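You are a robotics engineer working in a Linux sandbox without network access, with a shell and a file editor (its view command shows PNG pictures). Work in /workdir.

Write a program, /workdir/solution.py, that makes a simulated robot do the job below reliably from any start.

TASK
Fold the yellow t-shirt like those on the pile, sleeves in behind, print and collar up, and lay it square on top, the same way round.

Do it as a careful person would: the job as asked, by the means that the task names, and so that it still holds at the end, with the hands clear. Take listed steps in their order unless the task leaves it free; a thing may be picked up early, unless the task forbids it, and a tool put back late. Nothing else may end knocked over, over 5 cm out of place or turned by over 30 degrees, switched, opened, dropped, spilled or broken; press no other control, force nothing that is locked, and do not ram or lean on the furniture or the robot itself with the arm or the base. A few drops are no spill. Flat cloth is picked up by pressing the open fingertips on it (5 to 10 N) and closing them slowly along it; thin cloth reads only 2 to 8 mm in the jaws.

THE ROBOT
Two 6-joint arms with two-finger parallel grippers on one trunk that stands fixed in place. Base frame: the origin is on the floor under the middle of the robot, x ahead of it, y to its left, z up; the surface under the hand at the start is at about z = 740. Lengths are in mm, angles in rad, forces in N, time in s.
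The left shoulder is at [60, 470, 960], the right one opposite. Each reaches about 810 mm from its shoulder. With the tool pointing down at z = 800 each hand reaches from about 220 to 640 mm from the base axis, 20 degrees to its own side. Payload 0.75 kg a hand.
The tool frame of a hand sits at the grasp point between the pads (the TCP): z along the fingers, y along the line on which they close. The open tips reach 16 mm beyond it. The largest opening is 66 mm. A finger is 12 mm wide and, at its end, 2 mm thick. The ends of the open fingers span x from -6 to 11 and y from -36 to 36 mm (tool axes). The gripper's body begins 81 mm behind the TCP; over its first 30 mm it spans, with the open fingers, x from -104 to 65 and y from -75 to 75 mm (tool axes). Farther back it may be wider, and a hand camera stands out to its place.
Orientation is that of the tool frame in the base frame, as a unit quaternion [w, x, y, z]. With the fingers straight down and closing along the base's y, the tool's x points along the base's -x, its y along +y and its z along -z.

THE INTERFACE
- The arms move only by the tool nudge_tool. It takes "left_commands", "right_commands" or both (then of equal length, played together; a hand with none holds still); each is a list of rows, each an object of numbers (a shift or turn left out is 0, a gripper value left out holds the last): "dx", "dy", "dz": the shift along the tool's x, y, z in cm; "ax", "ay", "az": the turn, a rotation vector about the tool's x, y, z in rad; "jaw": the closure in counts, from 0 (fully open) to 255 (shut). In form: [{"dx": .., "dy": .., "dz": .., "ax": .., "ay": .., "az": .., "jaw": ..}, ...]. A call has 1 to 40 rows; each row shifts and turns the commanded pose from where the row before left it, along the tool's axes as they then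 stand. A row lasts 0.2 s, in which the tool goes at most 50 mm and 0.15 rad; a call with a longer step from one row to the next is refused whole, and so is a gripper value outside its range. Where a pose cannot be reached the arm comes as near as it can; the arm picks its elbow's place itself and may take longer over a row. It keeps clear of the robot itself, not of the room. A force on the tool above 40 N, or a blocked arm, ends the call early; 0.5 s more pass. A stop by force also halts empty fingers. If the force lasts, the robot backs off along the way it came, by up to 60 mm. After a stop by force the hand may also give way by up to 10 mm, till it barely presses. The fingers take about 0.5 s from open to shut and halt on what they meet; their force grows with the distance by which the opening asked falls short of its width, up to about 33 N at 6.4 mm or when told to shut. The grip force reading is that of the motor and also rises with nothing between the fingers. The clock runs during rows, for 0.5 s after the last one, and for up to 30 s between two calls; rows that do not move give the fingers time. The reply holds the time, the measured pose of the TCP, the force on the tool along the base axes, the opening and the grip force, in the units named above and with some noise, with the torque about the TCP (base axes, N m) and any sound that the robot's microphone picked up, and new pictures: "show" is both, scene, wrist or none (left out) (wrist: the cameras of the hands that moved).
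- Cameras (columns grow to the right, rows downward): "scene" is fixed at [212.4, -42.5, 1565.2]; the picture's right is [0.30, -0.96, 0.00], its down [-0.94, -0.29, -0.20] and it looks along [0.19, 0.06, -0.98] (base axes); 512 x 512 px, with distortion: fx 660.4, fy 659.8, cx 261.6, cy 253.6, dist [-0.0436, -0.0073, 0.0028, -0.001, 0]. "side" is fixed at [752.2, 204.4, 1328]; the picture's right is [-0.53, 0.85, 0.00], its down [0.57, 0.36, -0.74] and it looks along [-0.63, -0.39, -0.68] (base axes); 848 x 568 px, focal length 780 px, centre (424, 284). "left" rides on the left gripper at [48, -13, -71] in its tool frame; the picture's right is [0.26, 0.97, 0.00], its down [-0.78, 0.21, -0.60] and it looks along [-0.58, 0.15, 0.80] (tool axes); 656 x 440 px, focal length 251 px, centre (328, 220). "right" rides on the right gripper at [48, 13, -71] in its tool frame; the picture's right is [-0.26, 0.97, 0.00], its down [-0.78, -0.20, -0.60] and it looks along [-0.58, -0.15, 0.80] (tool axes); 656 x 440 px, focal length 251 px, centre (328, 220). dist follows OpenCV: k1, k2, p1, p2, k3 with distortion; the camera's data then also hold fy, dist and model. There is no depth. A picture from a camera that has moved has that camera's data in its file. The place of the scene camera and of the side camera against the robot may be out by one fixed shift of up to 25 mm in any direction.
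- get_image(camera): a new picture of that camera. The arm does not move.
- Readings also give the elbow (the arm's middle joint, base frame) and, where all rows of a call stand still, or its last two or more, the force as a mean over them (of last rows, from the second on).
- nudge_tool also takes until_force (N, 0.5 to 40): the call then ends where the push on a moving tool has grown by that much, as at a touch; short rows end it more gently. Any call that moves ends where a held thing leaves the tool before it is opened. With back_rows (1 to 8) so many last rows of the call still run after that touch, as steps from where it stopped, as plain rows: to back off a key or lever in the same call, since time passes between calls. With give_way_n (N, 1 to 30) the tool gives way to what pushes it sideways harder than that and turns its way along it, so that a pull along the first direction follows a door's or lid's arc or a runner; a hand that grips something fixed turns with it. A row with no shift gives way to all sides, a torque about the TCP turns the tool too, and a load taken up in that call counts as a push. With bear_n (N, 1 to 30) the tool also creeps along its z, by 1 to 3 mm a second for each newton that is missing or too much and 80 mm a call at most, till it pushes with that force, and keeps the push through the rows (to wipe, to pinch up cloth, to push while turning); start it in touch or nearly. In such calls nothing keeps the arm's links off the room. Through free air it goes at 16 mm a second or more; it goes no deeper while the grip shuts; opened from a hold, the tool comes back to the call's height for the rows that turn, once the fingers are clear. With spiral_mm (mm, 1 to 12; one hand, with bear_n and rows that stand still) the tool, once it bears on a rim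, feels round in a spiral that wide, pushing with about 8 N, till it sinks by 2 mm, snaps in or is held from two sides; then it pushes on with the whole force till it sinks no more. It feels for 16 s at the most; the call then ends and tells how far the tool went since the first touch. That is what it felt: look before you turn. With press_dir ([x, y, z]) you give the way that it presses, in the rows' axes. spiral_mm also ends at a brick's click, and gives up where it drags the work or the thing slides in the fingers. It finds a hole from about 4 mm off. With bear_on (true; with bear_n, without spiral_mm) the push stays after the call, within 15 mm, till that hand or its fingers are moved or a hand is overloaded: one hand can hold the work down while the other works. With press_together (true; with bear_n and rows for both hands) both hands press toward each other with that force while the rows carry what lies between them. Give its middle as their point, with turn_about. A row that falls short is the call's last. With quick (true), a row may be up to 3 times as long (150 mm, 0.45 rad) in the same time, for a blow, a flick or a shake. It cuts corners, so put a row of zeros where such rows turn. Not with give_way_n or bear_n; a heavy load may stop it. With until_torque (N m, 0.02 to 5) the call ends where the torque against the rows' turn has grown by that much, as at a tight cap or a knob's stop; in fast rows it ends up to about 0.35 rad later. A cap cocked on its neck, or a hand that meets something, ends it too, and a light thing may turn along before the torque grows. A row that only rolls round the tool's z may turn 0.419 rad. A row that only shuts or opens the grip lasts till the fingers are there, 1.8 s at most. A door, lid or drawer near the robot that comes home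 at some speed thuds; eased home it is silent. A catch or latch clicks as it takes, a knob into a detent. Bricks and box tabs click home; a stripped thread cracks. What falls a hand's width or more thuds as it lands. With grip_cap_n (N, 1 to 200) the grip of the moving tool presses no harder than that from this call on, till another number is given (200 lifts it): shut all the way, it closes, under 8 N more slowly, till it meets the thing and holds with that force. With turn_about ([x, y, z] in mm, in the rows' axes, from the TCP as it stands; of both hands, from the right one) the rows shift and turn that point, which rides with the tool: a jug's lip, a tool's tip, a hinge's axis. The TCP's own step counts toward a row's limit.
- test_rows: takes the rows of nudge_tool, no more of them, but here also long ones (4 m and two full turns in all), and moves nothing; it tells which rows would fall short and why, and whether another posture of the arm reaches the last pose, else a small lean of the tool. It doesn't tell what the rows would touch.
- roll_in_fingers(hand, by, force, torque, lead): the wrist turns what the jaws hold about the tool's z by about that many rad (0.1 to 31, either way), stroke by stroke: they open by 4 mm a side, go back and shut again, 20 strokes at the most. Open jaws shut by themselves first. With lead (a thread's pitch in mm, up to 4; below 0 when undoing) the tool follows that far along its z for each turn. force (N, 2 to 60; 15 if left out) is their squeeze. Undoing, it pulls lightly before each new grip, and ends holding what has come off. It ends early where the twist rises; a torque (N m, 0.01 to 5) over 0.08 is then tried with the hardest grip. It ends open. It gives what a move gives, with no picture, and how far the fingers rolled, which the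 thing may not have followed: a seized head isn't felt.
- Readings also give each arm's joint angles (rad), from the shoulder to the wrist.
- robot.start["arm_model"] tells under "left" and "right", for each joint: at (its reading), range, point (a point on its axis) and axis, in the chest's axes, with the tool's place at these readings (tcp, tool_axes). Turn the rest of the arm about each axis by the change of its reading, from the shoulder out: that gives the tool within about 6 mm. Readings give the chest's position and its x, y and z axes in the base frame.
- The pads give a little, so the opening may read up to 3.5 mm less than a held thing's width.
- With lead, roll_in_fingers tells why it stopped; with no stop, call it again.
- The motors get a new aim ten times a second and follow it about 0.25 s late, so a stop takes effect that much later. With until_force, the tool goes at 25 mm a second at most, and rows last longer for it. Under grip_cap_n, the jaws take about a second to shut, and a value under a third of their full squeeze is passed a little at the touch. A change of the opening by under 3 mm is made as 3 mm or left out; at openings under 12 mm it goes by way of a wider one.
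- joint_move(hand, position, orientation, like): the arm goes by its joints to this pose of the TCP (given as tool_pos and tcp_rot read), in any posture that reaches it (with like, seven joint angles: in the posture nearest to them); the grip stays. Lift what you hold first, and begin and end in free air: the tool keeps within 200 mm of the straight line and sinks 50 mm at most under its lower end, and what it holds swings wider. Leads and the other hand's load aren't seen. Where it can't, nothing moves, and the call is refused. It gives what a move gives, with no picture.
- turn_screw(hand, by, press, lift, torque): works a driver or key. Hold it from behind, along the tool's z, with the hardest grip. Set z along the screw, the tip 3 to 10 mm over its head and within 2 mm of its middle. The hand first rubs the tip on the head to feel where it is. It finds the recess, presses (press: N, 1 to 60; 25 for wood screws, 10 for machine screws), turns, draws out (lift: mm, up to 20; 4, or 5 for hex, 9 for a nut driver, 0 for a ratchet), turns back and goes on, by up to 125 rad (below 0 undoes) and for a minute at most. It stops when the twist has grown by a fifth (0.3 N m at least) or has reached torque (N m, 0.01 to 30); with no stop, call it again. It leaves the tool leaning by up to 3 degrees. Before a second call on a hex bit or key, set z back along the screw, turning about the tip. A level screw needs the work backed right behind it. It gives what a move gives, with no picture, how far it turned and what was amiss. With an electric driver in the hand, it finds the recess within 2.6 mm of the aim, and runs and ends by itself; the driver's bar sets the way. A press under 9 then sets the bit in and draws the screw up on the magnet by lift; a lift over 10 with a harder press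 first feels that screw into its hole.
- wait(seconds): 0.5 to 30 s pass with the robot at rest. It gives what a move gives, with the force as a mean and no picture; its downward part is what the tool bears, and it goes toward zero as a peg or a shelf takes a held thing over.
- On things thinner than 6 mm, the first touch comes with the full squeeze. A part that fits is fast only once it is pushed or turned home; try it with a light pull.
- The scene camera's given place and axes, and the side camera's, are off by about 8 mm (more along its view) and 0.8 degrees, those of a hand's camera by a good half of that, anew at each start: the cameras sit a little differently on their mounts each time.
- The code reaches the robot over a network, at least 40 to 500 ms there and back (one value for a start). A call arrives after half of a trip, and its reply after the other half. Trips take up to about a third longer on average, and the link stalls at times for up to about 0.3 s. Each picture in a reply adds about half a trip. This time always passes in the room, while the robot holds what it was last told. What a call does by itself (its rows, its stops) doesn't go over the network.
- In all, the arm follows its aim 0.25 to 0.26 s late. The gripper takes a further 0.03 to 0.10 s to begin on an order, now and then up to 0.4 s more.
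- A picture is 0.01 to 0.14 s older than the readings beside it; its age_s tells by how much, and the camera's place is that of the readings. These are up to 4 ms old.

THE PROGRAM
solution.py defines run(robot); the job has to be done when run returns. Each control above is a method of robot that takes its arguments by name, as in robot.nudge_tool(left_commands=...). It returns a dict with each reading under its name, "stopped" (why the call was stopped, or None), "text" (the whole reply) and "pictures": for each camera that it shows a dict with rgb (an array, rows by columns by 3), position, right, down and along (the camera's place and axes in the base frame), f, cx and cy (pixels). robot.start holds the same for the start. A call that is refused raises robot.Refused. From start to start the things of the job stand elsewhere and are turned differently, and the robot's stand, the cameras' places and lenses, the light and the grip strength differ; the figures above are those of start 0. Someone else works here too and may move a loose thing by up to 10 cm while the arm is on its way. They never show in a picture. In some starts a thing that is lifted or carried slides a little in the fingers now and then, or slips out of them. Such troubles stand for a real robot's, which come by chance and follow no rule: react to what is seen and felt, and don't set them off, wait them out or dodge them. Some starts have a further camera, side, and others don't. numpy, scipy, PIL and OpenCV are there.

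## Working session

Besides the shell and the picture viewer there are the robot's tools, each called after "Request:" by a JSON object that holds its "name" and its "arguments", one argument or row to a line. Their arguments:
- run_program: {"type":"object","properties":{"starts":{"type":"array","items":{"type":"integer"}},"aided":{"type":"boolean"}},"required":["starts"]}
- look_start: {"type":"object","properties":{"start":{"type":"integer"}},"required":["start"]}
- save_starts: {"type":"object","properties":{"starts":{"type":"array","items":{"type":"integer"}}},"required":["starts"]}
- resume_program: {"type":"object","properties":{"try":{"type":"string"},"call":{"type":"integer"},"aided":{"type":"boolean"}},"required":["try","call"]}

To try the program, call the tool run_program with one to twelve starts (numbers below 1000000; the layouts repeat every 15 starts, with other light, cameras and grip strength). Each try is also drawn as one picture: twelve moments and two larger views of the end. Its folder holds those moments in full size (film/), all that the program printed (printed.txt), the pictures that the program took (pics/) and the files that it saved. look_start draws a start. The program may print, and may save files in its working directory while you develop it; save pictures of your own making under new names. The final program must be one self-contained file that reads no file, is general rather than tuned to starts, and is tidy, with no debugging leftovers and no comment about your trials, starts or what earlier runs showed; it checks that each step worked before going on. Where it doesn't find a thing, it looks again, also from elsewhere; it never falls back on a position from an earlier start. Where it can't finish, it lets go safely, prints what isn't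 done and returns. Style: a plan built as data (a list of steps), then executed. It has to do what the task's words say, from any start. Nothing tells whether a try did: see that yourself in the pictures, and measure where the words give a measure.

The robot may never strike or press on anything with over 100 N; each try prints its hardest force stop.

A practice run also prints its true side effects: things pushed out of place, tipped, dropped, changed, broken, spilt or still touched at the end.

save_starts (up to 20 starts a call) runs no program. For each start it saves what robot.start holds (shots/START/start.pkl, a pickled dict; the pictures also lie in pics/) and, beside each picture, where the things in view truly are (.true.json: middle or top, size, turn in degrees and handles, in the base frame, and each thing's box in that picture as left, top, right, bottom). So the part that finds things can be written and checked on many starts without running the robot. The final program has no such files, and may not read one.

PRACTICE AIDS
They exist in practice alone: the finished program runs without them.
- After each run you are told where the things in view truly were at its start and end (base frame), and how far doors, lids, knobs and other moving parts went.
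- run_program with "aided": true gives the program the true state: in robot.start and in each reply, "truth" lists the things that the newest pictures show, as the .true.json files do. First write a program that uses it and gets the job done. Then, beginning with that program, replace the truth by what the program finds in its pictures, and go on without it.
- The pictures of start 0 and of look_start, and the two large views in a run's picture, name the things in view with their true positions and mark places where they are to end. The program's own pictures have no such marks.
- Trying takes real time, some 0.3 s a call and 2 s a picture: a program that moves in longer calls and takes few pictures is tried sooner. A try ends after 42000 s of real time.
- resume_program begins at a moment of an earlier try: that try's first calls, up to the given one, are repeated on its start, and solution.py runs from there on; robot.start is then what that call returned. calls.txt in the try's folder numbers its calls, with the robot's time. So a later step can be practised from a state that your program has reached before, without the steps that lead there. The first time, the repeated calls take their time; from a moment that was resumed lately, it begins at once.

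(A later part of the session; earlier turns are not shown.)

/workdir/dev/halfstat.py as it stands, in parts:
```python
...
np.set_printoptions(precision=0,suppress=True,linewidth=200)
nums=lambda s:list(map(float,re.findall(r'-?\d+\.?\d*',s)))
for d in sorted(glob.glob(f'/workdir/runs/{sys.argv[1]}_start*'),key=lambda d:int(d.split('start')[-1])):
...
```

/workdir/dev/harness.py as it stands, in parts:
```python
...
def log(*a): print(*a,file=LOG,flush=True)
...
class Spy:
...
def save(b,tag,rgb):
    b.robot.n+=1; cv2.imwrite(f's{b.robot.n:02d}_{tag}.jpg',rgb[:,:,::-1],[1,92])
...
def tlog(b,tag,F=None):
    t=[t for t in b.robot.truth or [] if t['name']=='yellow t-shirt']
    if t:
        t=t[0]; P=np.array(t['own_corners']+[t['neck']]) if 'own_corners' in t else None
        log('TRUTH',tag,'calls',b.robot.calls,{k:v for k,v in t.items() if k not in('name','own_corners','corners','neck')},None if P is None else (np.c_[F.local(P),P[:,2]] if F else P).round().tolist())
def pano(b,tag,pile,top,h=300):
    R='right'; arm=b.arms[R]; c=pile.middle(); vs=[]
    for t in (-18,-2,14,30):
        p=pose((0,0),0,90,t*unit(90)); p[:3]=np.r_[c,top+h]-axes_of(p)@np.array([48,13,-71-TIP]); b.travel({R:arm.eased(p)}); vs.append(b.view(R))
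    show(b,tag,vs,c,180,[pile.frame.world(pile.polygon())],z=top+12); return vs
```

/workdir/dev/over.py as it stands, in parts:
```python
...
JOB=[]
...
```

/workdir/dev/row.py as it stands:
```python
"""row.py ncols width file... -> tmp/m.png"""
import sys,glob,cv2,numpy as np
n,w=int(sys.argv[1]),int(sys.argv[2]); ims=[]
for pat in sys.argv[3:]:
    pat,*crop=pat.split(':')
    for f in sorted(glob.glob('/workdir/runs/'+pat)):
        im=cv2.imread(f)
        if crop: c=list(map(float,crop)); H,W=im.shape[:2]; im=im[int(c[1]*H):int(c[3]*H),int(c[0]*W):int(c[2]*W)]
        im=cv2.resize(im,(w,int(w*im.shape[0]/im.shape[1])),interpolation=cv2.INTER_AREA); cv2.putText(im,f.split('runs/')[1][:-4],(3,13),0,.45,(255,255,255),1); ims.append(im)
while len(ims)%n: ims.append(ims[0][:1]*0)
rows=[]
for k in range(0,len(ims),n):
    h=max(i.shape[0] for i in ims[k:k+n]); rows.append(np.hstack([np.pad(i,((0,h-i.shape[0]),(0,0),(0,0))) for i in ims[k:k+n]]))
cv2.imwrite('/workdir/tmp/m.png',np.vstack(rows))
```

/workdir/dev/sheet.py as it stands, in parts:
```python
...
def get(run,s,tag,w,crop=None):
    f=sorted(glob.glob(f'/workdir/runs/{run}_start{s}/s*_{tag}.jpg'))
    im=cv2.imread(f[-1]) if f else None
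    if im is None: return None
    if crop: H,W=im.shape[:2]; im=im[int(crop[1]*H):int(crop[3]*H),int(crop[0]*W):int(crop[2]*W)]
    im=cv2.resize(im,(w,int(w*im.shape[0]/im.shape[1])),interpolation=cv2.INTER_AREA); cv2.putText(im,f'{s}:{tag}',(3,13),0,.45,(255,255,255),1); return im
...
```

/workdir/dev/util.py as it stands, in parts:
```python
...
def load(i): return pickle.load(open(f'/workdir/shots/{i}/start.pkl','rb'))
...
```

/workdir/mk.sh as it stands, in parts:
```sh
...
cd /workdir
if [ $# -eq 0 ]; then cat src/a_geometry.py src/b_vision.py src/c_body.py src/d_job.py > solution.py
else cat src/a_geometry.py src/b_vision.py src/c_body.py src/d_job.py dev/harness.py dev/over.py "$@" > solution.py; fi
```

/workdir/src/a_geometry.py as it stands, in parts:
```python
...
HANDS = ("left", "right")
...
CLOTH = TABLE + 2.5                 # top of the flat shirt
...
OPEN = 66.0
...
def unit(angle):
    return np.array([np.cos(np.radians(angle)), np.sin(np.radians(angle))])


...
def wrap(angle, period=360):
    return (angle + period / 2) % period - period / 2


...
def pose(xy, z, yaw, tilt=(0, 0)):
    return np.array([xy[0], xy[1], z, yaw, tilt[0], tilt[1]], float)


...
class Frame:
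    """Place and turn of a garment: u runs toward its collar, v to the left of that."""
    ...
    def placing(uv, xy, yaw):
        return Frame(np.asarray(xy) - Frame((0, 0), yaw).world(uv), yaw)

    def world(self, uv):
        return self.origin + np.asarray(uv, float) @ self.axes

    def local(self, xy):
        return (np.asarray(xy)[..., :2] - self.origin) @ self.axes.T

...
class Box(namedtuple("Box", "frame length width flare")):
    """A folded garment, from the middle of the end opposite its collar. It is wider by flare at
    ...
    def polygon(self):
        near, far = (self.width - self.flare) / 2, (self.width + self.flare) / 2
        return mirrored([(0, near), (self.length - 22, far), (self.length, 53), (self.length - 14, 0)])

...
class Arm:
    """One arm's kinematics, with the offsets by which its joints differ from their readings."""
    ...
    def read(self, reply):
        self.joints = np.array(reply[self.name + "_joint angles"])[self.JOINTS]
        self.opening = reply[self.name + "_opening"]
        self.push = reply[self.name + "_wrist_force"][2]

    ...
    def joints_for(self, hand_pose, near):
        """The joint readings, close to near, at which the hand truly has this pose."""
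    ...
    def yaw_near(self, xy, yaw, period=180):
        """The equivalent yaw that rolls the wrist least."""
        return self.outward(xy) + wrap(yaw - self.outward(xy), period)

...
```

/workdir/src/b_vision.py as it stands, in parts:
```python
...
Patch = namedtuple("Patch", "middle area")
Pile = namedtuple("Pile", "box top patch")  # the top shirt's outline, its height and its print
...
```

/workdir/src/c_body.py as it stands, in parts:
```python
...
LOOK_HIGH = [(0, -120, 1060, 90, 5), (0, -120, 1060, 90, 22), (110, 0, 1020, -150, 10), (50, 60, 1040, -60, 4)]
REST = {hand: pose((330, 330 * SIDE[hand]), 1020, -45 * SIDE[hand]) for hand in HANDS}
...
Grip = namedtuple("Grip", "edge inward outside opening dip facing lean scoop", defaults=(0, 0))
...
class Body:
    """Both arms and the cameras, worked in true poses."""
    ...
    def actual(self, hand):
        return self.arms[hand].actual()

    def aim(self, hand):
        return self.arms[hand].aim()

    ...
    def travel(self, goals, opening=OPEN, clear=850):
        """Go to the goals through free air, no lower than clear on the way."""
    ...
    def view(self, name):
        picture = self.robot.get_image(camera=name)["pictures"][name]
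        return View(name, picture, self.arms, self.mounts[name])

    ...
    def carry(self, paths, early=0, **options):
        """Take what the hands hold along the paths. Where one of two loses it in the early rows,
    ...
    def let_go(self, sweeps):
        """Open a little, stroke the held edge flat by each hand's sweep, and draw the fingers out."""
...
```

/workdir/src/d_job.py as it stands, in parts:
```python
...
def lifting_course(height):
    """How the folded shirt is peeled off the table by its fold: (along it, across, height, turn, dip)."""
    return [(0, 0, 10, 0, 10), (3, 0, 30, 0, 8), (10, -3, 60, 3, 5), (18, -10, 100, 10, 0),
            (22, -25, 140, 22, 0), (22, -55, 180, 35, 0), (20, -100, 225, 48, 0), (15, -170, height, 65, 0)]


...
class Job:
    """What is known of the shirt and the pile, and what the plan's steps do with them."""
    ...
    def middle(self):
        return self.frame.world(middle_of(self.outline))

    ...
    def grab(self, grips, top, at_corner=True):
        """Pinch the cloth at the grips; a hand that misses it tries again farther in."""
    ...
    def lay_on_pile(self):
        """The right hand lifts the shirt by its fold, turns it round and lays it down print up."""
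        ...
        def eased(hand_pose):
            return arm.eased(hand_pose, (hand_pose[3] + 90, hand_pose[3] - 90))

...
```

```bash
cd /workdir && python3 dev/sheet.py 018 end0,end 6 265; cp tmp/m.png tmp/m1.png; python3 dev/sheet.py 018 half 6 265; cp tmp/m.png tmp/m2.png; python3 dev/halfstat.py 018 | cut -c1-170; for d in runs/018_start*; do echo -n "${d##*start}: "; grep -E "^TRUTH (half|F2|end0|pat|end) " $d/log.txt | sed -E "s/TRUTH (\w+) .*top_z': ([0-9]+).*/\1 \2/" | tr '\n' ' '; grep "^TRUTH end0" $d/log.txt | sed -E "s/.*\} //; s/\.0//g"; done
```

```text
105 strip 5 [449. 180.  18.] neck [428. -14.] -> [300.   3.] grips [ 65. -58.] end [270.  65. 268. -69.] packet 0 [220. 194.  33.] [95. 10.]
106 strip 1 [453. 180.  16.] neck [427. -19.] -> [297. -12.] grips [ 72. -56.] end [279.  66. 274. -66.] packet -3 [222. 190.  14.] [97.  8.]
107 strip 3 [449. 183.  -4.] neck [425. -16.] -> [298. -11.] grips [ 69. -63.] end [275.  69. 271. -79.] packet -4 [219. 193.  11.] [97.  6.]
108 strip 4 [444. 190.  17.] neck [422.  -7.] -> [293.   1.] grips [ 59. -60.] end [263.  64. 262. -68.] packet -1 [224. 191.   6.] [86.  6.]
109 strip 3 [449. 186.  15.] neck [428. -20.] -> [297. -16.] grips [ 68. -54.] end [273.  63. 270. -68.] packet -2 [223. 197.  -2.] [92.  3.]
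111 strip 4 [446. 186.   9.] neck [424.  -3.] -> [295.  14.] grips [ 60. -64.] end [267.  68. 269. -70.] packet -2 [218. 194.   8.] [94. 16.]
112 strip 2 [453. 181. -10.] neck [426. -17.] -> [294. -13.] grips [ 72. -65.] end [276.  73. 272. -79.] packet -1 [222. 185.  -3.] [94.  1.]
114 strip 2 [454. 180.   5.] neck [427. -20.] -> [298. -12.] grips [ 61. -60.] end [277.  64. 275. -73.] packet -3 [222. 195.  12.] [96.  7.]
115 strip 3 [450. 180.  11.] neck [430.  -7.] -> [298.  -4.] grips [ 65. -56.] end [276.  62. 271. -70.] packet -3 [218. 192.  14.] [92.  4.]
116 strip 5 [447. 184.  12.] neck [417. -14.] -> [288.  -2.] grips [ 62. -59.] end [268.  60. 263. -72.] packet 2 [225. 199.  -9.] [88.  0.]
117 strip 4 [453. 179.  13.] neck [430. -21.] -> [300. -20.] grips [ 66. -55.] end [281.  63. 276. -68.] packet -4 [226. 193.  24.] [98.  1.]
119 strip 4 [448. 172.  -7.] neck [423.   1.] -> [304.  -5.] grips [ 65. -58.] end [271.  69. 268. -72.] packet 0 [232. 194.   5.] [86. -4.]
105: half 775 F2 862 end 865 106: half 785 F2 870 end 859 107: half 778 F2 873 end 853 108: half 776 F2 861 end 866 109: half 780 F2 859 end 854 111: half 780 F2 870 end 845 112: half 779 F2 860 end 845 114: half 779 F2 865 end 847 115: half 781 F2 865 end 850 116: half 779 F2 865 end 860 117: half 781 F2 868 end 842 119: half 780 F2 863 end 856 Traceback (most recent call last):
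  File "/workdir/dev/sheet.py", line 15, in <module>
    ims=[get(run,s,tag,w,crop) for s in starts]; ok=[i for i in ims if i is not None]; h=max(i.shape[0] for i in ok)
                                                                                         ~~~^^^^^^^^^^^^^^^^^^^^^^^^
ValueError: max() iterable argument is empty
```

View /workdir/tmp/m1.png

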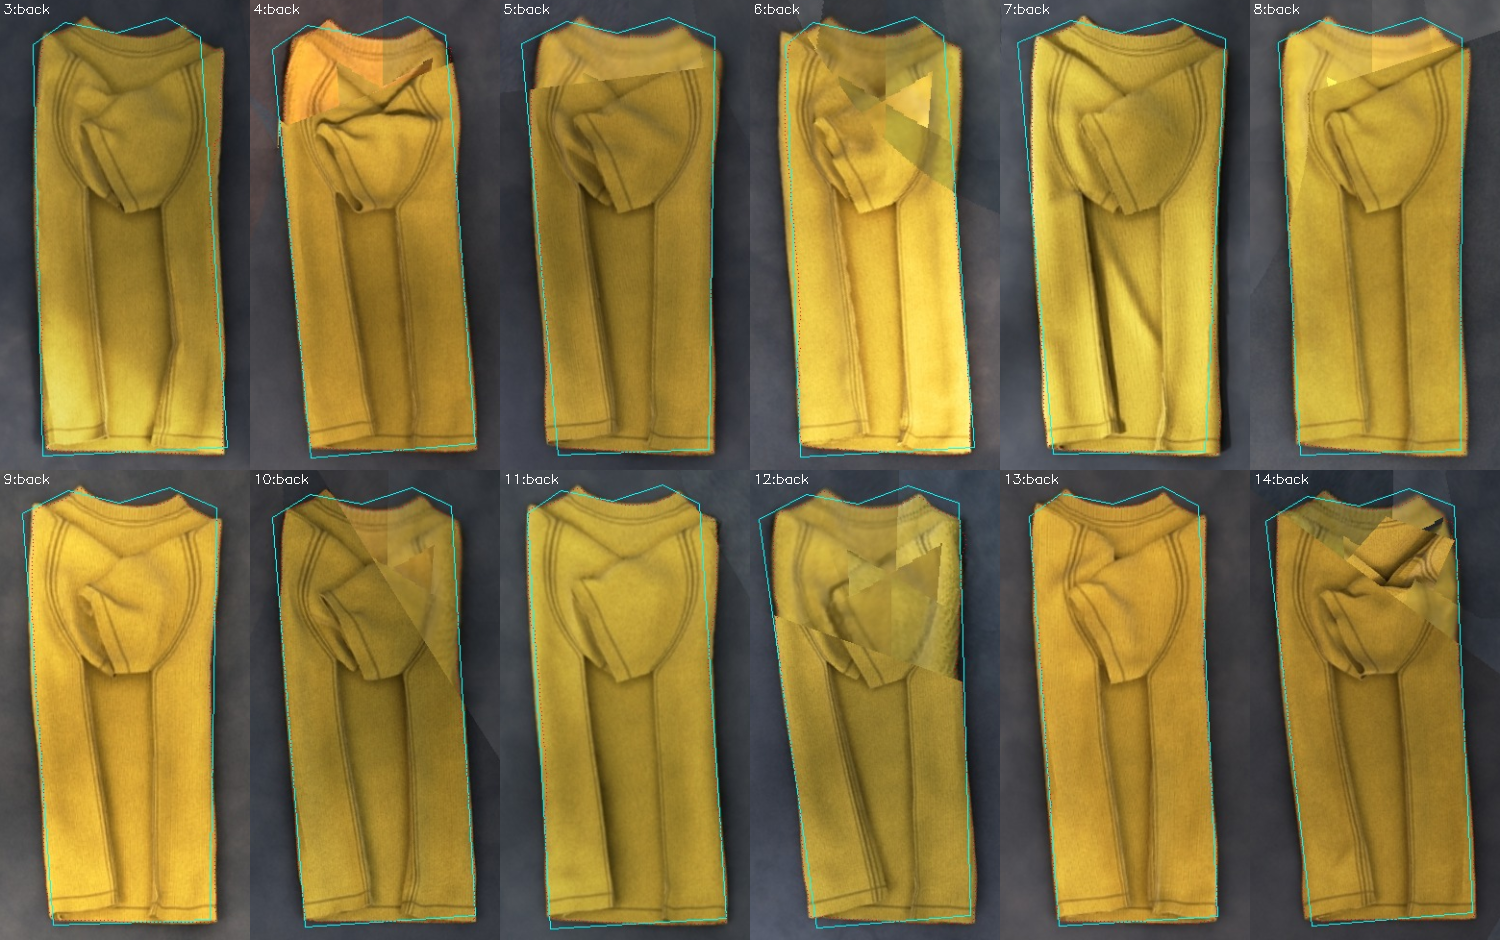

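View /workdir/tmp/m2.png

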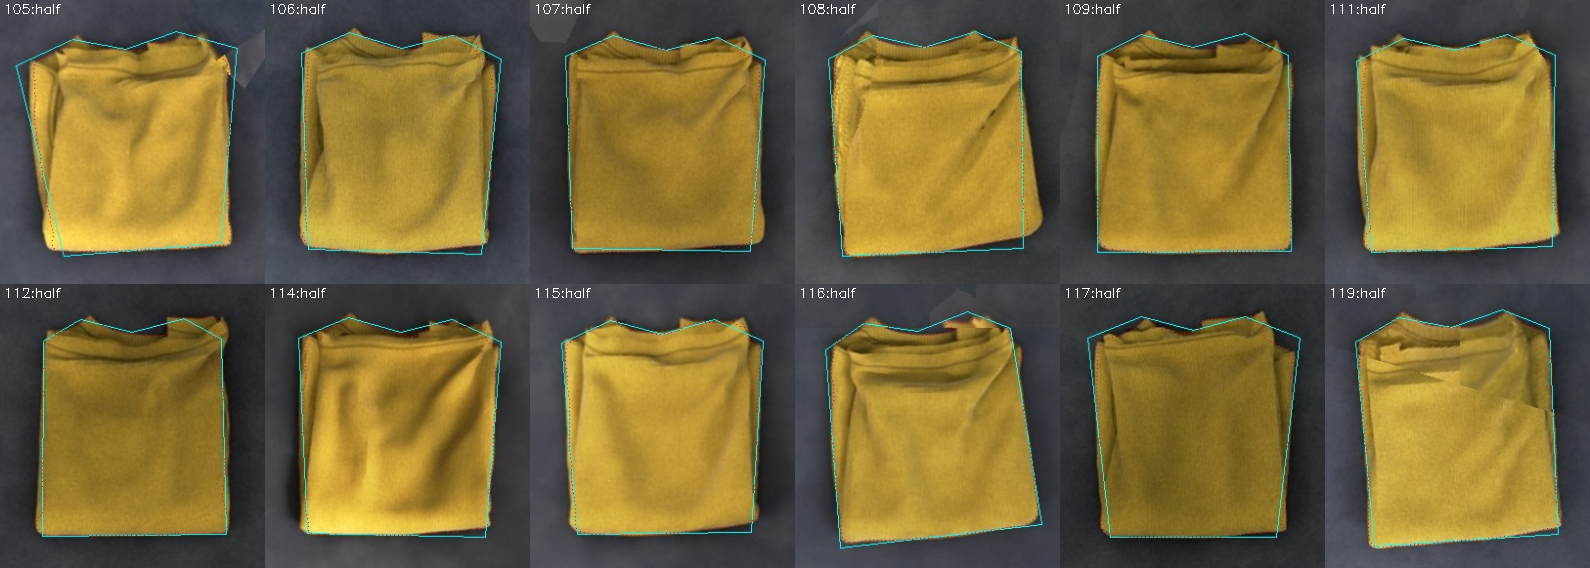

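```bash
cd /workdir && python3 dev/sheet.py 018 end 4 380 105 108 112 116 106 109 114 117 107 111 115 119; for s in 105 108 112 116 106 109 114 117 107 111 115 119; do echo -n "$s: "; grep "^TRUTH end" runs/018_start$s/log.txt | sed -E "s/.*\} //; s/\.0//g" | tr '\n' ' '; grep -B1 "pile_in" runs/018_start$s/log.txt | tail -n 2 | tr '\n' ' '; grep "^pile" runs/018_start$s/log.txt | tail -n 1 | cut -c1-55; done
```

```text
105: [[172, 27, 819], [182, -17, 823], [113, 38, 814], [99, -43, 812], [199, 2, 825]]   box [204.8 187.1  40. ]   pile_in (array([ 385.3, -442.2]), 15.6, 831) pile [ 390.1 -440.6] 10.5 [221.8 179.2  17.4] 795 Patch
108: [[171, 45, 817], [176, -23, 818], [112, 31, 816], [110, -30, 814], [201, 3, 804]]   box [206.8 188.   51.5]   pile_in (array([ 413.1, -330.7]), 1.3, 828) pile [ 414.2 -335.7] -7.5 [222.7 180.7  21.3] 798 Patch
112: [[184, 29, 814], [193, -34, 817], [113, 34, 829], [107, -47, 816], [207, -10, 830]]   box [211.6 176.9 -41.3]   pile_in (array([ 330.2, -373.6]), -21.8, 828) pile [ 335.9 -371.1] -20.1 [222.9 182.9  20.1] 795 Patc
116: [[196, 68, 821], [190, -23, 819], [125, 15, 816], [111, -43, 812], [206, 2, 836]]   box [217.2 199.   36.3]   pile_in (array([ 435.1, -387.2]), 0.1, 825) pile [ 429.4 -391.3] -12.9 [222.2 181.5  16.6] 795 Patc
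106: [[208, 30, 810], [161, -82, 821], [117, 14, 822], [100, -51, 822], [194, -23, 812]]   box [211.9 188.2 -23.5]   pile_in (array([ 376.1, -450.5]), -27.0, 828) pile [ 380.4 -447.7] -22.1 [222.3 179.9  14.8] 798 Patc
109: [[193, 46, 811], [192, -70, 809], [123, 26, 834], [117, -44, 812], [197, -2, 809]]   box [216.7 188.5 -10.7]   pile_in (array([ 345.2, -304.1]), 5.5, 822) pile [ 351.8 -301.7] 3.9 [221.9 179.6  15.9] 795 Patch(
114: [[185, 42, 820], [177, -15, 822], [118, 40, 822], [111, -37, 812], [203, 13, 819]]   box [217.5 182.6 -20.9]   pile_in (array([ 343.6, -397. ]), 24.3, 828) pile [ 346.3 -397.9] 21.9 [221.5 178.6  16.1] 795 Patch
117: [[205, 43, 808], [185, -35, 817], [114, 22, 831], [97, -42, 817], [187, -2, 804]]   box [214.8 182.1 -37. ]   pile_in (array([ 346.7, -351.4]), 9.4, 825) pile [ 354.6 -347.5] 7.4 [224.  179.4  16.9] 795 Patch(
107: [[169, 21, 807], [181, -15, 812], [114, 49, 823], [118, -19, 811], [189, 11, 806]]   box [213.1 180.3 -24.7]   pile_in (array([ 357.8, -479.3]), 5.3, 828) pile [ 365.7 -487.2] 3.1 [221.3 178.8  15.8] 795 Patch(
111: [[187, 52, 814], [185, -9, 816], [104, 50, 822], [102, -24, 813], [198, 3, 808]]   box [229.1 191.7 -47.5]   pile_in (array([ 434.7, -517.7]), -27.3, 825) pile [ 434.7 -527.4] -25.4 [222.1 180.5  14.7] 795 Patc
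115: [[205, 36, 812], [196, -31, 812], [114, 32, 830], [111, -39, 815], [200, 6, 804]]   box [219.  188.  -10.4]   pile_in (array([ 381.6, -296.5]), -2.2, 825) pile [ 392.3 -295.3] -3.6 [222.2 179.4  16.4] 795 Patch
119: [[188, 53, 817], [163, -33, 811], [121, 27, 823], [112, -43, 826], [202, -2, 804]]   box [218.2 189.6  -3.2]   pile_in (array([ 451.3, -306. ]), -5.9, 825) pile [ 458.7 -301.9] -6.1 [221.3 180.3  20.5] 795 Patch
```

View /workdir/tmp/m.png

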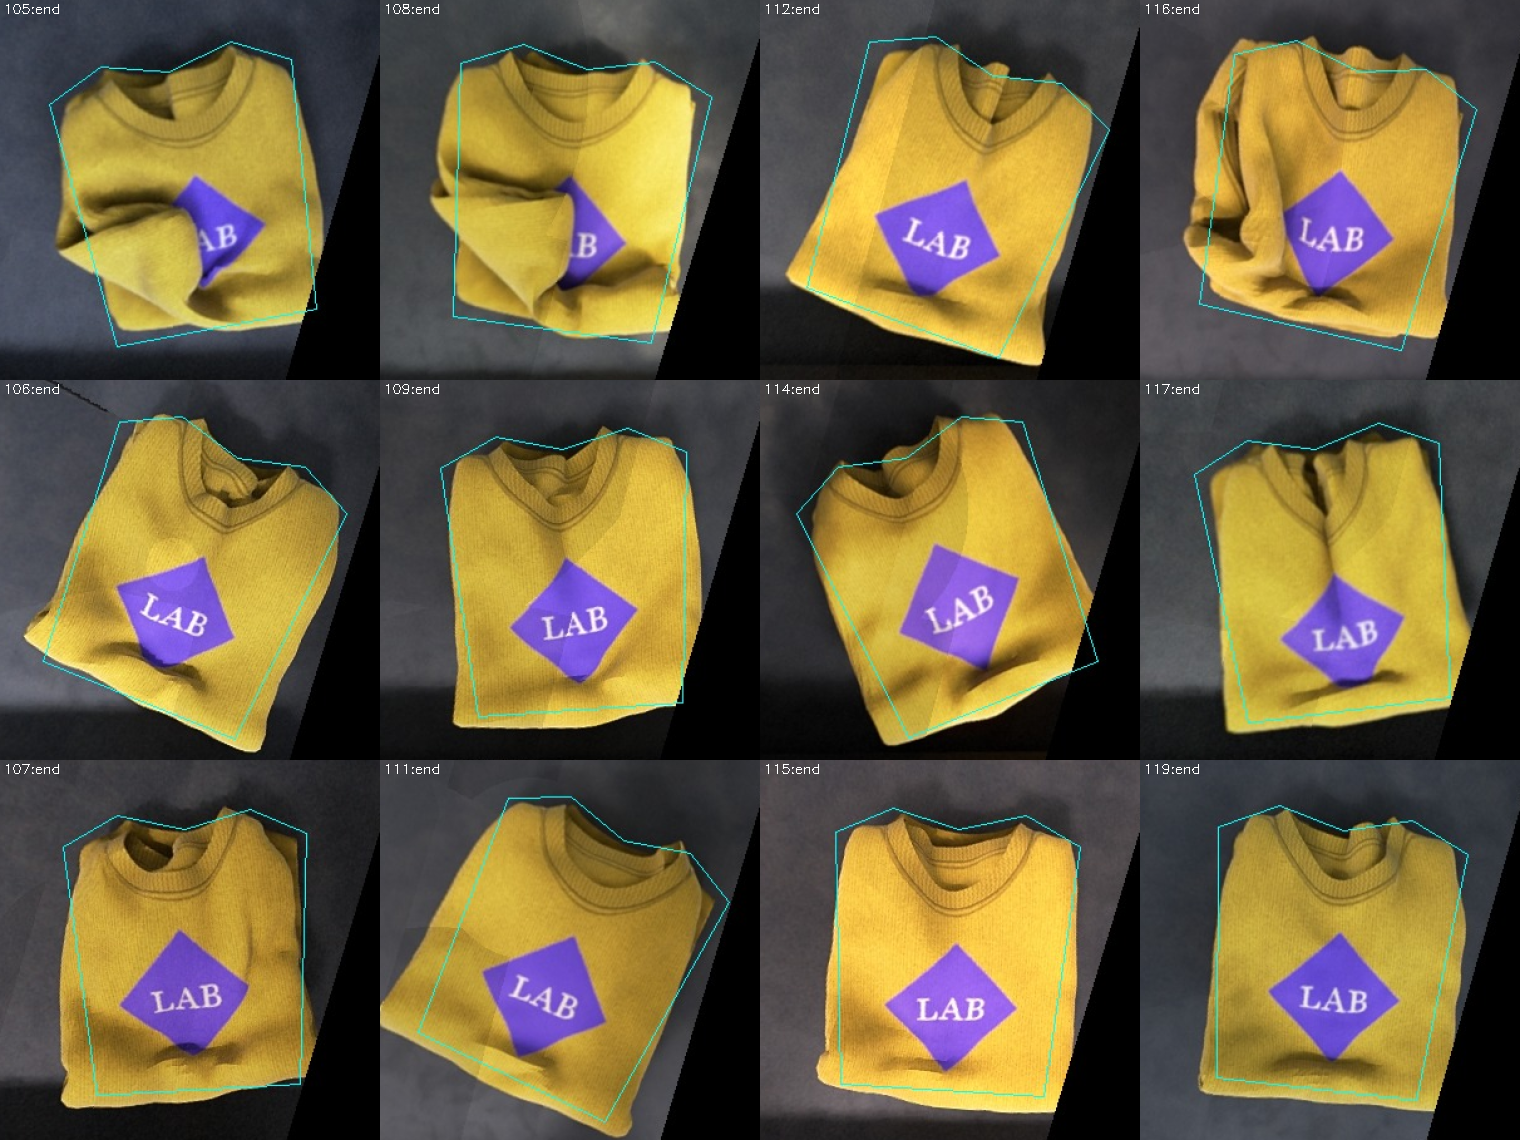

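```bash
cd /workdir && ls runs/018_start*/s*Fup_side.jpg | wc -l; ls runs/018_start105/pics | tail -32 | tr '\n' ' '; python3 dev/sheet.py 018 F2_right 4 380 105 108 112 116 107 111 115 119; for s in 105 108 116 112 115; do grep -E "lay_on_pile>grab>pinch" -B1 runs/018_start$s/log.txt | cut -c1-140; grep "end local" runs/018_start$s/log.txt; grep "CHECK half" runs/018_start$s/log.txt; done
```

```text
12
288_right.json 288_right.png 297_right.json 297_right.png 298_side.json 298_side.png 303_right.json 303_right.png 305_right.json 305_right.png 307_right.json 307_right.png 309_right.json 309_right.png 311_right.json 311_right.png 313_right.json 313_right.png 316_right.json 316_right.png 318_right.json 318_right.png 320_right.json 320_right.png 322_right.json 322_right.png 324_right.json 324_right.png 326_right.json 326_right.png 327_side.json 327_side.png #247 t=389 w=2812 pinch>press>hold r [393.1  23.8 748.7 -85.3   9.9   0.8] e[0.6 3.5 7. ] Fz8.2 o66.0
#248 t=392 w=2892 lay_on_pile>grab>pinch r [416.6  31.5 749.1 -85.3  10.5   1.3] e[0.2 9.3 7. ] Fz8.7 o7.5
end local [-3.8 -0.3] 0.0
CHECK half True (array([480.1,  30.3]), 4.5) [220.2 193.6  32.8]
#247 t=333 w=2475 pinch>press>hold r [390.8  11.7 746.3 -87.7  10.1   0.2] e[0.  2.6 7. ] Fz9.9 o66.0
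#248 t=336 w=2543 lay_on_pile>grab>pinch r [414.3  18.8 746.7 -87.9  10.6   1. ] e[-0.4  8.7  7. ] Fz8.8 o7.4
end local [-1.1 -0. ] 0.0
CHECK half True (array([475.7,  17.2]), 2.3) [224.4 191.3   5.8]
#244 t=425 w=3174 pinch>press>hold r [391.7  14.7 745.4 -83.3   9.9   1.1] e[-3.8  7.   7. ] Fz7.6 o66.0
#245 t=428 w=3249 lay_on_pile>grab>pinch r [414.6  22.2 745.9 -83.1  10.1   1.7] e[-4.7 11.8  7. ] Fz9.0 o8.1
end local [-0.1 -0. ] 0.0
CHECK half True (array([476.7,  24.7]), 6.7) [225.  198.7  -8.8]
#249 t=315 w=2465 pinch>press>hold r [400.1  11.2 746.8 -89.6   9.9   0.1] e[-0.3  5.6  7. ] Fz12.6 o66.0
#250 t=317 w=2527 lay_on_pile>grab>pinch r [425.9  17.4 747.8 -89.7  10.7   0.9] e[ 1.7 11.6  7. ] Fz8.5 o8.5
end local [-2.6 -0. ] 0.0
CHECK half True (array([485.2,  12.5]), 0.6) [221.6 185.4  -3. ]
#245 t=328 w=2480 pinch>press>hold r [392.9  11.6 745.2 -89.1  10.   -0.1] e[-3.7 -1.6  7. ] Fz9.4 o65.9
#246 t=330 w=2542 lay_on_pile>grab>pinch r [417.1  18.3 746.3 -89.1  11.    1. ] e[-3.3  4.9  7. ] Fz8.9 o8.6
end local [-3.3 -0. ] 0.0
CHECK half True (array([479.7,  14. ]), 0.5) [218.3 192.   14.1]
```

View /workdir/tmp/m.png

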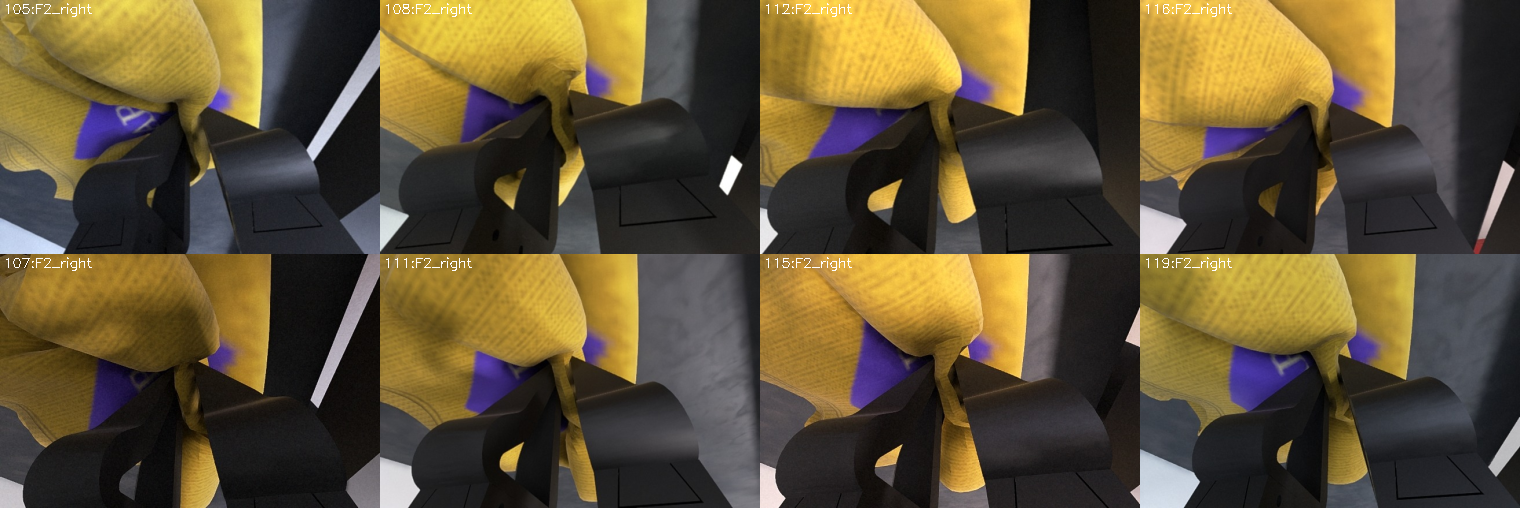

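```bash
cd /workdir && cat dev/mkres.py dev/dumped.py; ls dev; grep -n -A8 "STEP pile2" runs/018_start108/log.txt | cut -c1-200; sed -n '1,2p;236,256p' runs/018_start108/calls.txt | cut -c1-110; grep -A6 "STEP end" runs/018_start108/log.txt | cut -c1-140
```

```text
"""mkres.py run tag experiment.py 'python dict of settings' -> solution.py that goes on from that dump (any start of the run)"""
import sys,glob,pickle,base64,zlib,numpy as np
run,tag,exp=sys.argv[1:4]; st={}
for d in glob.glob(f'/workdir/runs/{run}_start*'):
    try: x=pickle.load(open(f'{d}/{tag}.pkl','rb')); p=pickle.load(open(f'{d}/pile.pkl','rb'))
    except FileNotFoundError: continue
    del x['views']; x['pile']=p['box']; x['top']=p['top']; st[int(d.split('start')[-1])]=x
print({k:st[k]['calls'] for k in sorted(st)})
src=''.join(open('/workdir/'+f).read() for f in ['src/a_geometry.py','src/b_vision.py','src/c_body.py','dev/harness.py']+exp.split(','))
src+=f'''
import base64,zlib
STATES=pickle.loads(zlib.decompress(base64.b64decode({base64.b64encode(zlib.compress(pickle.dumps(st)))!r})))
def restore(robot):
    q=np.r_[[np.array(robot.start[h+'_joint angles'])[Arm.JOINTS] for h in HANDS]]
    k=min(STATES,key=lambda k:np.abs(q-[STATES[k]['arms'][h]['joints'] for h in HANDS]).sum()); x=STATES[k]
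    b=Body.__new__(Body); b.robot=Spy(robot); b.robot.calls=x['calls']; b.mounts=x['mounts']; b.arms={{}}
    for h,a in x['arms'].items(): b.arms[h]=Arm.__new__(Arm); b.arms[h].__dict__.update(a)
    box=lambda t:Box(Frame(*t[:2]),*t[2:])
    return k,b,(box(x['box']) if 'box' in x else Frame(*x['frame'])),box(x['pile']),x['top']
SET={sys.argv[4] if len(sys.argv)>4 else {}}
'''
open('/workdir/solution.py','w').write(src)
import pickle,numpy as np,cv2
exec(open('/workdir/src/a_geometry.py').read()+open('/workdir/src/b_vision.py').read())
_s=open('/workdir/dev/harness.py').read(); exec(_s[_s.index('def mosaic'):_s.index('def show')]); np.set_printoptions(precision=1,suppress=True,linewidth=200)
def undump(path):
    d=pickle.load(open(path,'rb')); arms={}
    for h,a in d['arms'].items(): arms[h]=Arm.__new__(Arm); arms[h].__dict__.update(a)
    vs=[]
    for x in d['views']:
        v=View.__new__(View); v.__dict__.update(x); v.rgb=cv2.imdecode(x['rgb'],1); v.hidden=cv2.imdecode(x['hidden'],0); v.arm=arms.get(v.name); v.yellow,v.purple=cloth_masks(v.rgb); vs.append(v)
    d['views'],d['arms']=vs,arms; return d
cal.py
common.py
dumped.py
e1.py
e10.py
e11.py
e12.py
e13.py
e2.py
e3.py
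e4.py
e5.py
e6.py
e7.py
e8.py
e9.py
fake.py
fe.py
fem.py
fem2.py
fit1.py
fit2.py
fit3.py
fit4.py
halfstat.py
harness.py
k1.py
k2.py
lib0.py
lib1.py
mkres.py
mont.py
near.py
over.py
row.py
sheet.py
util.py
v16.py
v18.py
125:STEP pile2
126-  patch Patch(middle=array([ 375.2, -327.2]), area=np.float64(4472.0))
127-  patch Patch(middle=array([ 377.3, -326.6]), area=np.float64(4532.0))
128-  box [222.7 180.7  21.3]
129-  pile_in (array([ 414.2, -335.7]), -7.5, 798)
130-CHECK pile2 True (array([475.7,  17.2]), 2.3) [224.4 191.3   5.8]
131-pile [ 414.2 -335.7] -7.5 [222.7 180.7  21.3] 798 Patch(middle=array([ 377.3, -326.6]), area=np.float64(4532.0))
132-PILETRUTH [([412.0, -341.0, 792.0], -100.0), ([421.0, -351.0, 771.0], -99.0), ([416.0, -345.0, 750.0], -101.0)]
133-STEP end
1 3.9 s nudge_tool
2 4.0 s get_image
236 314.9 s get_image
237 317.4 s nudge_tool
238 322.9 s nudge_tool
239 323.0 s get_image
240 323.2 s get_image
241 324.8 s nudge_tool
242 326.2 s nudge_tool
243 327.6 s nudge_tool
244 329.2 s nudge_tool
245 330.2 s nudge_tool
246 331.5 s nudge_tool
247 332.7 s nudge_tool
248 335.5 s nudge_tool
249 337.2 s nudge_tool
250 338.6 s nudge_tool
251 341.3 s nudge_tool
252 342.7 s nudge_tool
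253 345.7 s nudge_tool
254 345.9 s get_image
255 348.2 s nudge_tool
256 349.0 s nudge_tool
STEP end
  box [224.4 191.3   5.8]
end local [-1.1 -0. ] 0.0
#241 t=325 w=2367 press>settle>move r [392.   19.3 767.3 -87.4  10.8   0.8] e[2.5 5.6 4.3] Fz2.3 o66.0
#242 t=326 w=2383 press>settle>move r [389.8  10.8 758.5 -87.8   9.5   0. ] e[ 2.9  2.9 -0.2] Fz0.3 o66.0
#243 t=328 w=2403 press>settle>move r [387.7  15.3 762.  -87.4  10.    0.3] e[ 1.1  4.6 -1.3] Fz1.4 o66.0
#244 t=329 w=2420 press>settle>move r [390.5  13.1 764.6 -87.7  10.1   0.7] e[2.1 4.1 0.3] Fz0.7 o66.0
```

```bash
cd /workdir && cat > dev/mkres.py <<'E'
"""mkres.py run start exp.py 'settings' -> solution.py that goes on at the lay step"""
import sys,re,pickle,base64,zlib
run,s,exp=sys.argv[1:4]; d=f'/workdir/runs/{run}_start{s}'
x=pickle.load(open(d+'/end.pkl','rb')); L=open(d+'/log.txt').read().split('\n'); k=max(i for i,l in enumerate(L) if l=='STEP pile2')
nums=lambda s:list(map(float,re.findall(r'-?\d+\.?\d*',s.replace('float64','').replace('pile2',''))))
n=lambda t:nums([l for l in L[k:] if l.startswith(t)][0])
st=dict(arms=x['arms'],mounts=x['mounts'],look=n('  patch')[:2],packet=n('CHECK pile2'),pile=n('pile '))
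c=[int(l.split()[0][1:]) for l in L[k:] if l.startswith('#')][0]; print('resume at',c-5,st['packet'],st['pile'])
src=''.join(open('/workdir/'+f).read() for f in ['src/a_geometry.py','src/b_vision.py','src/c_body.py','src/d_job.py','dev/harness.py','dev/over.py',exp])
src+=f'''
import base64,zlib
ST=pickle.loads(zlib.decompress(base64.b64decode({base64.b64encode(zlib.compress(pickle.dumps(st)))!r})))
def run(robot):
    V.update({sys.argv[4] if len(sys.argv)>4 else {}}); setup(V); log(V)
    b=Body.__new__(Body); b.robot=Spy(robot); b.mounts=ST['mounts']; b.arms={{}}
    for h,a in ST['arms'].items(): m=b.arms[h]=Arm.__new__(Arm); m.__dict__.update(a); m.read(robot.start)
    m=b.arms['right']; dx,dy,z,yaw,t=LOOK_HIGH[-1]; xy=np.maximum(np.array(ST['look'])+(dx,-dy),(270,-np.inf))
    m.command=m.joints_for(m.eased(pose(xy,z,m.yaw_near(xy,-yaw,360),t*unit(-yaw))),m.joints); m=b.arms['left']; m.command=m.joints_for(REST['left'],m.joints)
    log([b.aim(h)-b.actual(h) for h in HANDS])
    box=lambda n:Box(Frame.placing((n[3]/2,0),n[:2],n[2]),*n[3:6])
    j=Job.__new__(Job); JOB.append(j); j.body=b; j.box=box(ST['packet']); j.frame=j.box.frame; j.outline=j.box.polygon(); j.map=None
    p=ST['pile']; j.pile=Pile(box(p),p[6],Patch(np.array(p[7:9]),p[9])); j.tag='end'; j.pviews=[]
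    j.observe=lambda *a:0
    j.lay_on_pile(); pile,top=j.pile.box,j.pile.top
    b.travel({{'left':REST['left']}}); pano(b,'end',pile,top); tlog(b,'end',pile.frame)
    if 'after' in globals(): after(j)
'''
open('/workdir/solution.py','w').write(src)
E
cat > dev/x1.py <<'E'
def setup(v): pass
def eye(j,tag):
    save(j.body,tag,j.body.view('left').rgb[::-1,::-1])
def lay(self):
    body,arm=self.body,self.body.arms['right']; packet=self.box
    self.grab({'right':Grip(packet.frame.world((0,V.get('v',0))),packet.frame.yaw,6,OPEN,10,-90,scoop=V.get('scoop',24))},CLOTH+6.5,at_corner=False)
    start=body.actual('right'); bite,off=packet.frame.local(start); log('bite',bite,off)
    hanging,held=packet.length-bite,Frame(start,packet.frame.yaw); box,top,_=self.pile
    yaw=start[3]+180+wrap(box.frame.yaw-packet.frame.yaw); eased=lambda p:arm.eased(p,(p[3]+90,p[3]-90)); U=unit(box.frame.yaw)
    place=(box.length-packet.length)/2+bite
    P=lambda d,h,t=0,y=0:eased(pose(box.frame.world((place+d,-off)),top+4+h,yaw+y,t*U))
    lift=[eased(pose(held.world((u,v)),start[2]+height,start[3]+turned,dip*unit(held.yaw+turned))) for u,v,height,turned,dip in lifting_course(top+hanging+29-start[2])]
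    body.carry({'right':lift[:4]},step=18); body.carry({'right':lift[4:]},step=20); H=P(hanging+25,hanging+25)
    body.carry({'right':[pose((430,min(H[1],-260)),H[2],(lift[-1][3]+yaw)/2)]},step=18); body.carry({'right':[H]*2},step=18)
    body.travel({'left':body.arms['left'].eased(pose((box.middle()[0]+50,box.middle()[1]+270),900,-90,42*unit(-90)))}); eye(self,'a')
    for t,y in V.get('air',[]): body.carry({'right':[P(hanging+25,hanging+25,t,y)]*2},step=18); eye(self,f'air{t}_{y}')
    B,push,T=V.get('beyond',20),V.get('push',10),V.get('tilt',0)
    slope=[(d,h,T*min(1,(12-k)/6)) for k,(d,h) in enumerate(np.linspace((hanging+19,hanging-18),(10-B,20),13))]
    path=[(hanging+25,hanging+5,T),*slope,(5-B,17),(-B,15),((push-B)/2,14),(push-4,14),(push,13),(push,13)]
    for a,c in [(0,4),(4,8),(8,12),(12,16),(16,20)]: body.carry({'right':[P(*p) for p in path[a:c]]},piece=4,step=25); eye(self,f'l{c}')
    body.let_go({'right':-V.get('sweep',35)*U}); eye(self,'z')
Job.lay_on_pile=lay
E
python3 dev/mkres.py 018 108 dev/x1.py "dict(beyond=20,air=[(20,0),(40,0),(0,0)])" && python3 -c "
import ast;ast.parse(open('/workdir/solution.py').read())"; head -c 600 runs/018_start108/pics/240_scene.json; python3 - <<'E'
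import re
print(open('/workdir/dev/fake.py').read()[-900:])
E
```

```text
resume at 236 [475.7, 17.2, 2.3, 224.4, 191.3, 5.8] [414.2, -335.7, -7.5, 222.7, 180.7, 21.3, 798.0, 377.3, -326.6, 4532.0]
{"position": [292.2, 147.9, 1552.1], "right": [-0.9574, -0.2887, 0.0], "down": [-0.2864, 0.9501, -0.1239], "along": [0.0358, -0.1186, -0.9923], "f": 660.4, "cx": 261.6, "cy": 253.6, "fy": 659.8, "dist": [-0.0436, -0.0073, 0.0028, -0.001, 0], "model": "radial", "age_s": 0.066}c['down'],c['along']=(R@s.cam[camera][1]).T
        c['rgb']=np.full(c['rgb'].shape,60,np.uint8); v=S['View'](camera,c,{},np.zeros(6)); H,W=c['rgb'].shape[:2]; ray=v.rays(np.stack(np.meshgrid(np.arange(0,W,2.),np.arange(0,H,2.)),-1).reshape(-1,2)); im=np.full((len(ray),3),60,np.uint8)
        im[S['signed_distance'](s.F.local(v.ground(ray,742.5)),s.shape)*SG>0]=(200,160,55); uv=s.P.local(v.ground(ray,s.ptop)); im[(abs(uv)<(114,94)).all(1)]=(200,160,55); im[abs(uv-(-25,0)).sum(1)<50]=(130,80,210)
        c['rgb']=cv2.resize(im.reshape(H//2,W//2,3),(W,H)); r=s.reply(); r['pictures']={camera:c}; return r
SG=np.sign(S['signed_distance'](np.array([[200,0.]]),S['SHIRT']))[0]
for i in map(int,sys.argv[1:]):
    r=Fake(i); S['run'](r); print(i,'time',round(r.t),'warnings',len(r.warn))
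    for w in sorted(r.warn,key=str)[:int(os.environ.get('NW',8))]: print('   ',str(w).replace('np.float64',''))
```

Request:
{"name": "resume_program", "arguments": {
  "try": "018_start108",
  "call": 236,
  "aided": true
}}

```text
start 108: the program ran to its end; ended at 386 s after 58 calls; force stops 0; side effects: none; picture: runs/019_start108/film.png
truly, at the start (base frame, mm): yellow t-shirt middle [462.0, 153.0, 742.0], its own corners (two of the hem, then the upper outer ends) [[279.0, -65.0, 742.0], [196.0, 257.0, 742.0], [511.0, 426.0, 743.0], [636.0, -63.0, 743.0]], the middle of its top edge [658.0, 204.0, 742.0], 100% lying open; folded yellow t-shirt middle [412.0, -341.0, 792.0], turned -100.0 degrees; folded yellow t-shirt middle [421.0, -351.0, 771.0], turned -99.0 degrees; folded yellow t-shirt middle [416.0, -345.0, 750.0], turned -101.0 degrees
truly, at the end (base frame, mm): yellow t-shirt middle [392.0, -342.0, 818.0], its own corners (two of the hem, then the upper outer ends) [[476.0, -337.0, 808.0], [465.0, -388.0, 809.0], [420.0, -324.0, 826.0], [412.0, -376.0, 815.0]], the middle of its top edge [498.0, -353.0, 804.0], 27% lying open; folded yellow t-shirt middle [412.0, -341.0, 792.0], turned -100.0 degrees; folded yellow t-shirt middle [421.0, -351.0, 771.0], turned -99.0 degrees; folded yellow t-shirt middle [416.0, -345.0, 750.0], turned -101.0 degrees
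```

```bash
cd /workdir; grep -E "bite|TRUTH|array" runs/019_start108/log.txt | cut -c1-230; python3 dev/row.py 6 266 '019_start108/s0*_a.jpg:.25:.3:.75:1' '019_start108/s*_air*.jpg:.25:.3:.75:1' '019_start108/s*_l[0-9]*.jpg:.25:.3:.75:1' '019_start108/s*_z.jpg:.25:.3:.75:1' '019_start108/s*_end.jpg'
```

```text
[array([ 1.5, -2.4, -1.7, -0.2, -0.9, -0. ]), array([ 2.3, -3.9,  5.4, -0.5,  0.2, -0.8])]
bite 49.50589930332945 5.4453190054645075
TRUTH F2 calls 46 {'centre': [402.0, -341.0, 820.0], 'top_z': 853.0, 'lies_open': 0.22} [[173.0, 7.0, 809.0], [169.0, -45.0, 809.0], [117.0, 14.0, 825.0], [115.0, -40.0, 815.0], [196.0, -5.0, 804.0]]
TRUTH end calls 58 {'centre': [392.0, -342.0, 818.0], 'top_z': 848.0, 'lies_open': 0.27} [[173.0, 7.0, 808.0], [169.0, -45.0, 809.0], [116.0, 12.0, 826.0], [114.0, -40.0, 815.0], [197.0, -6.0, 804.0]]
```

View /workdir/tmp/m.png

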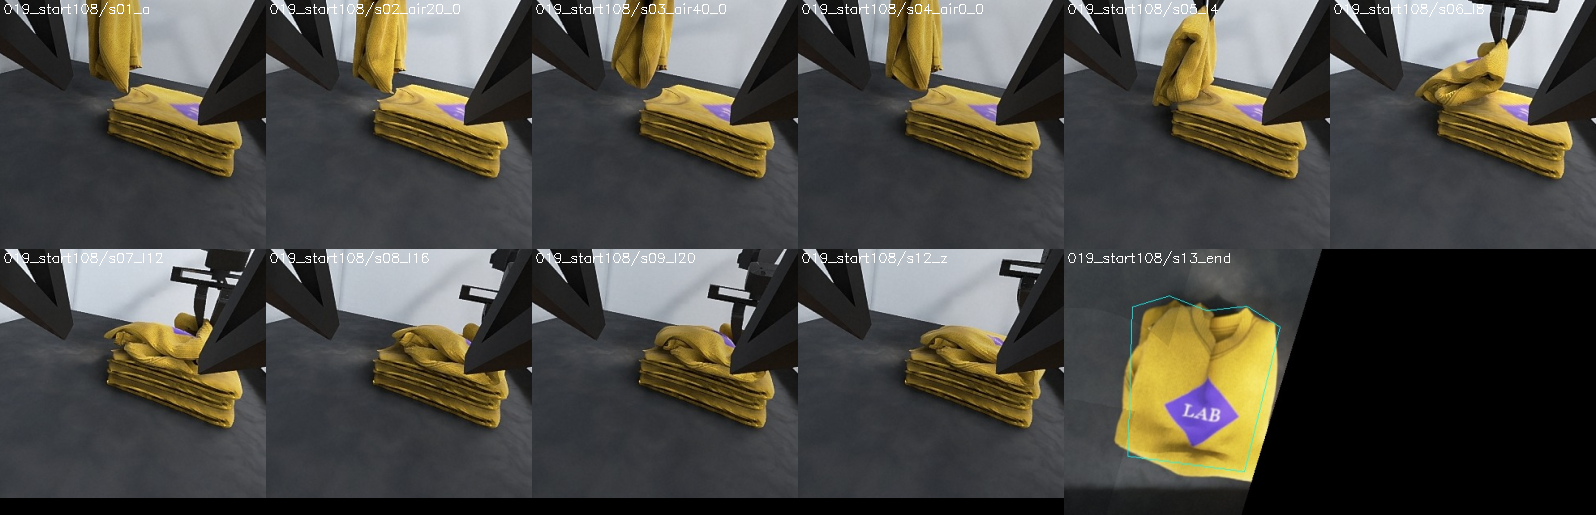

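```bash
cd /workdir && C=.34:.0:.70:.58; python3 dev/row.py 5 310 "019_start108/s0*_a.jpg:$C" "019_start108/s*_air*.jpg:$C" "019_start108/s*_l[0-9]*.jpg:$C" "019_start108/s*_z.jpg:$C"
```

```text
(no output)
```

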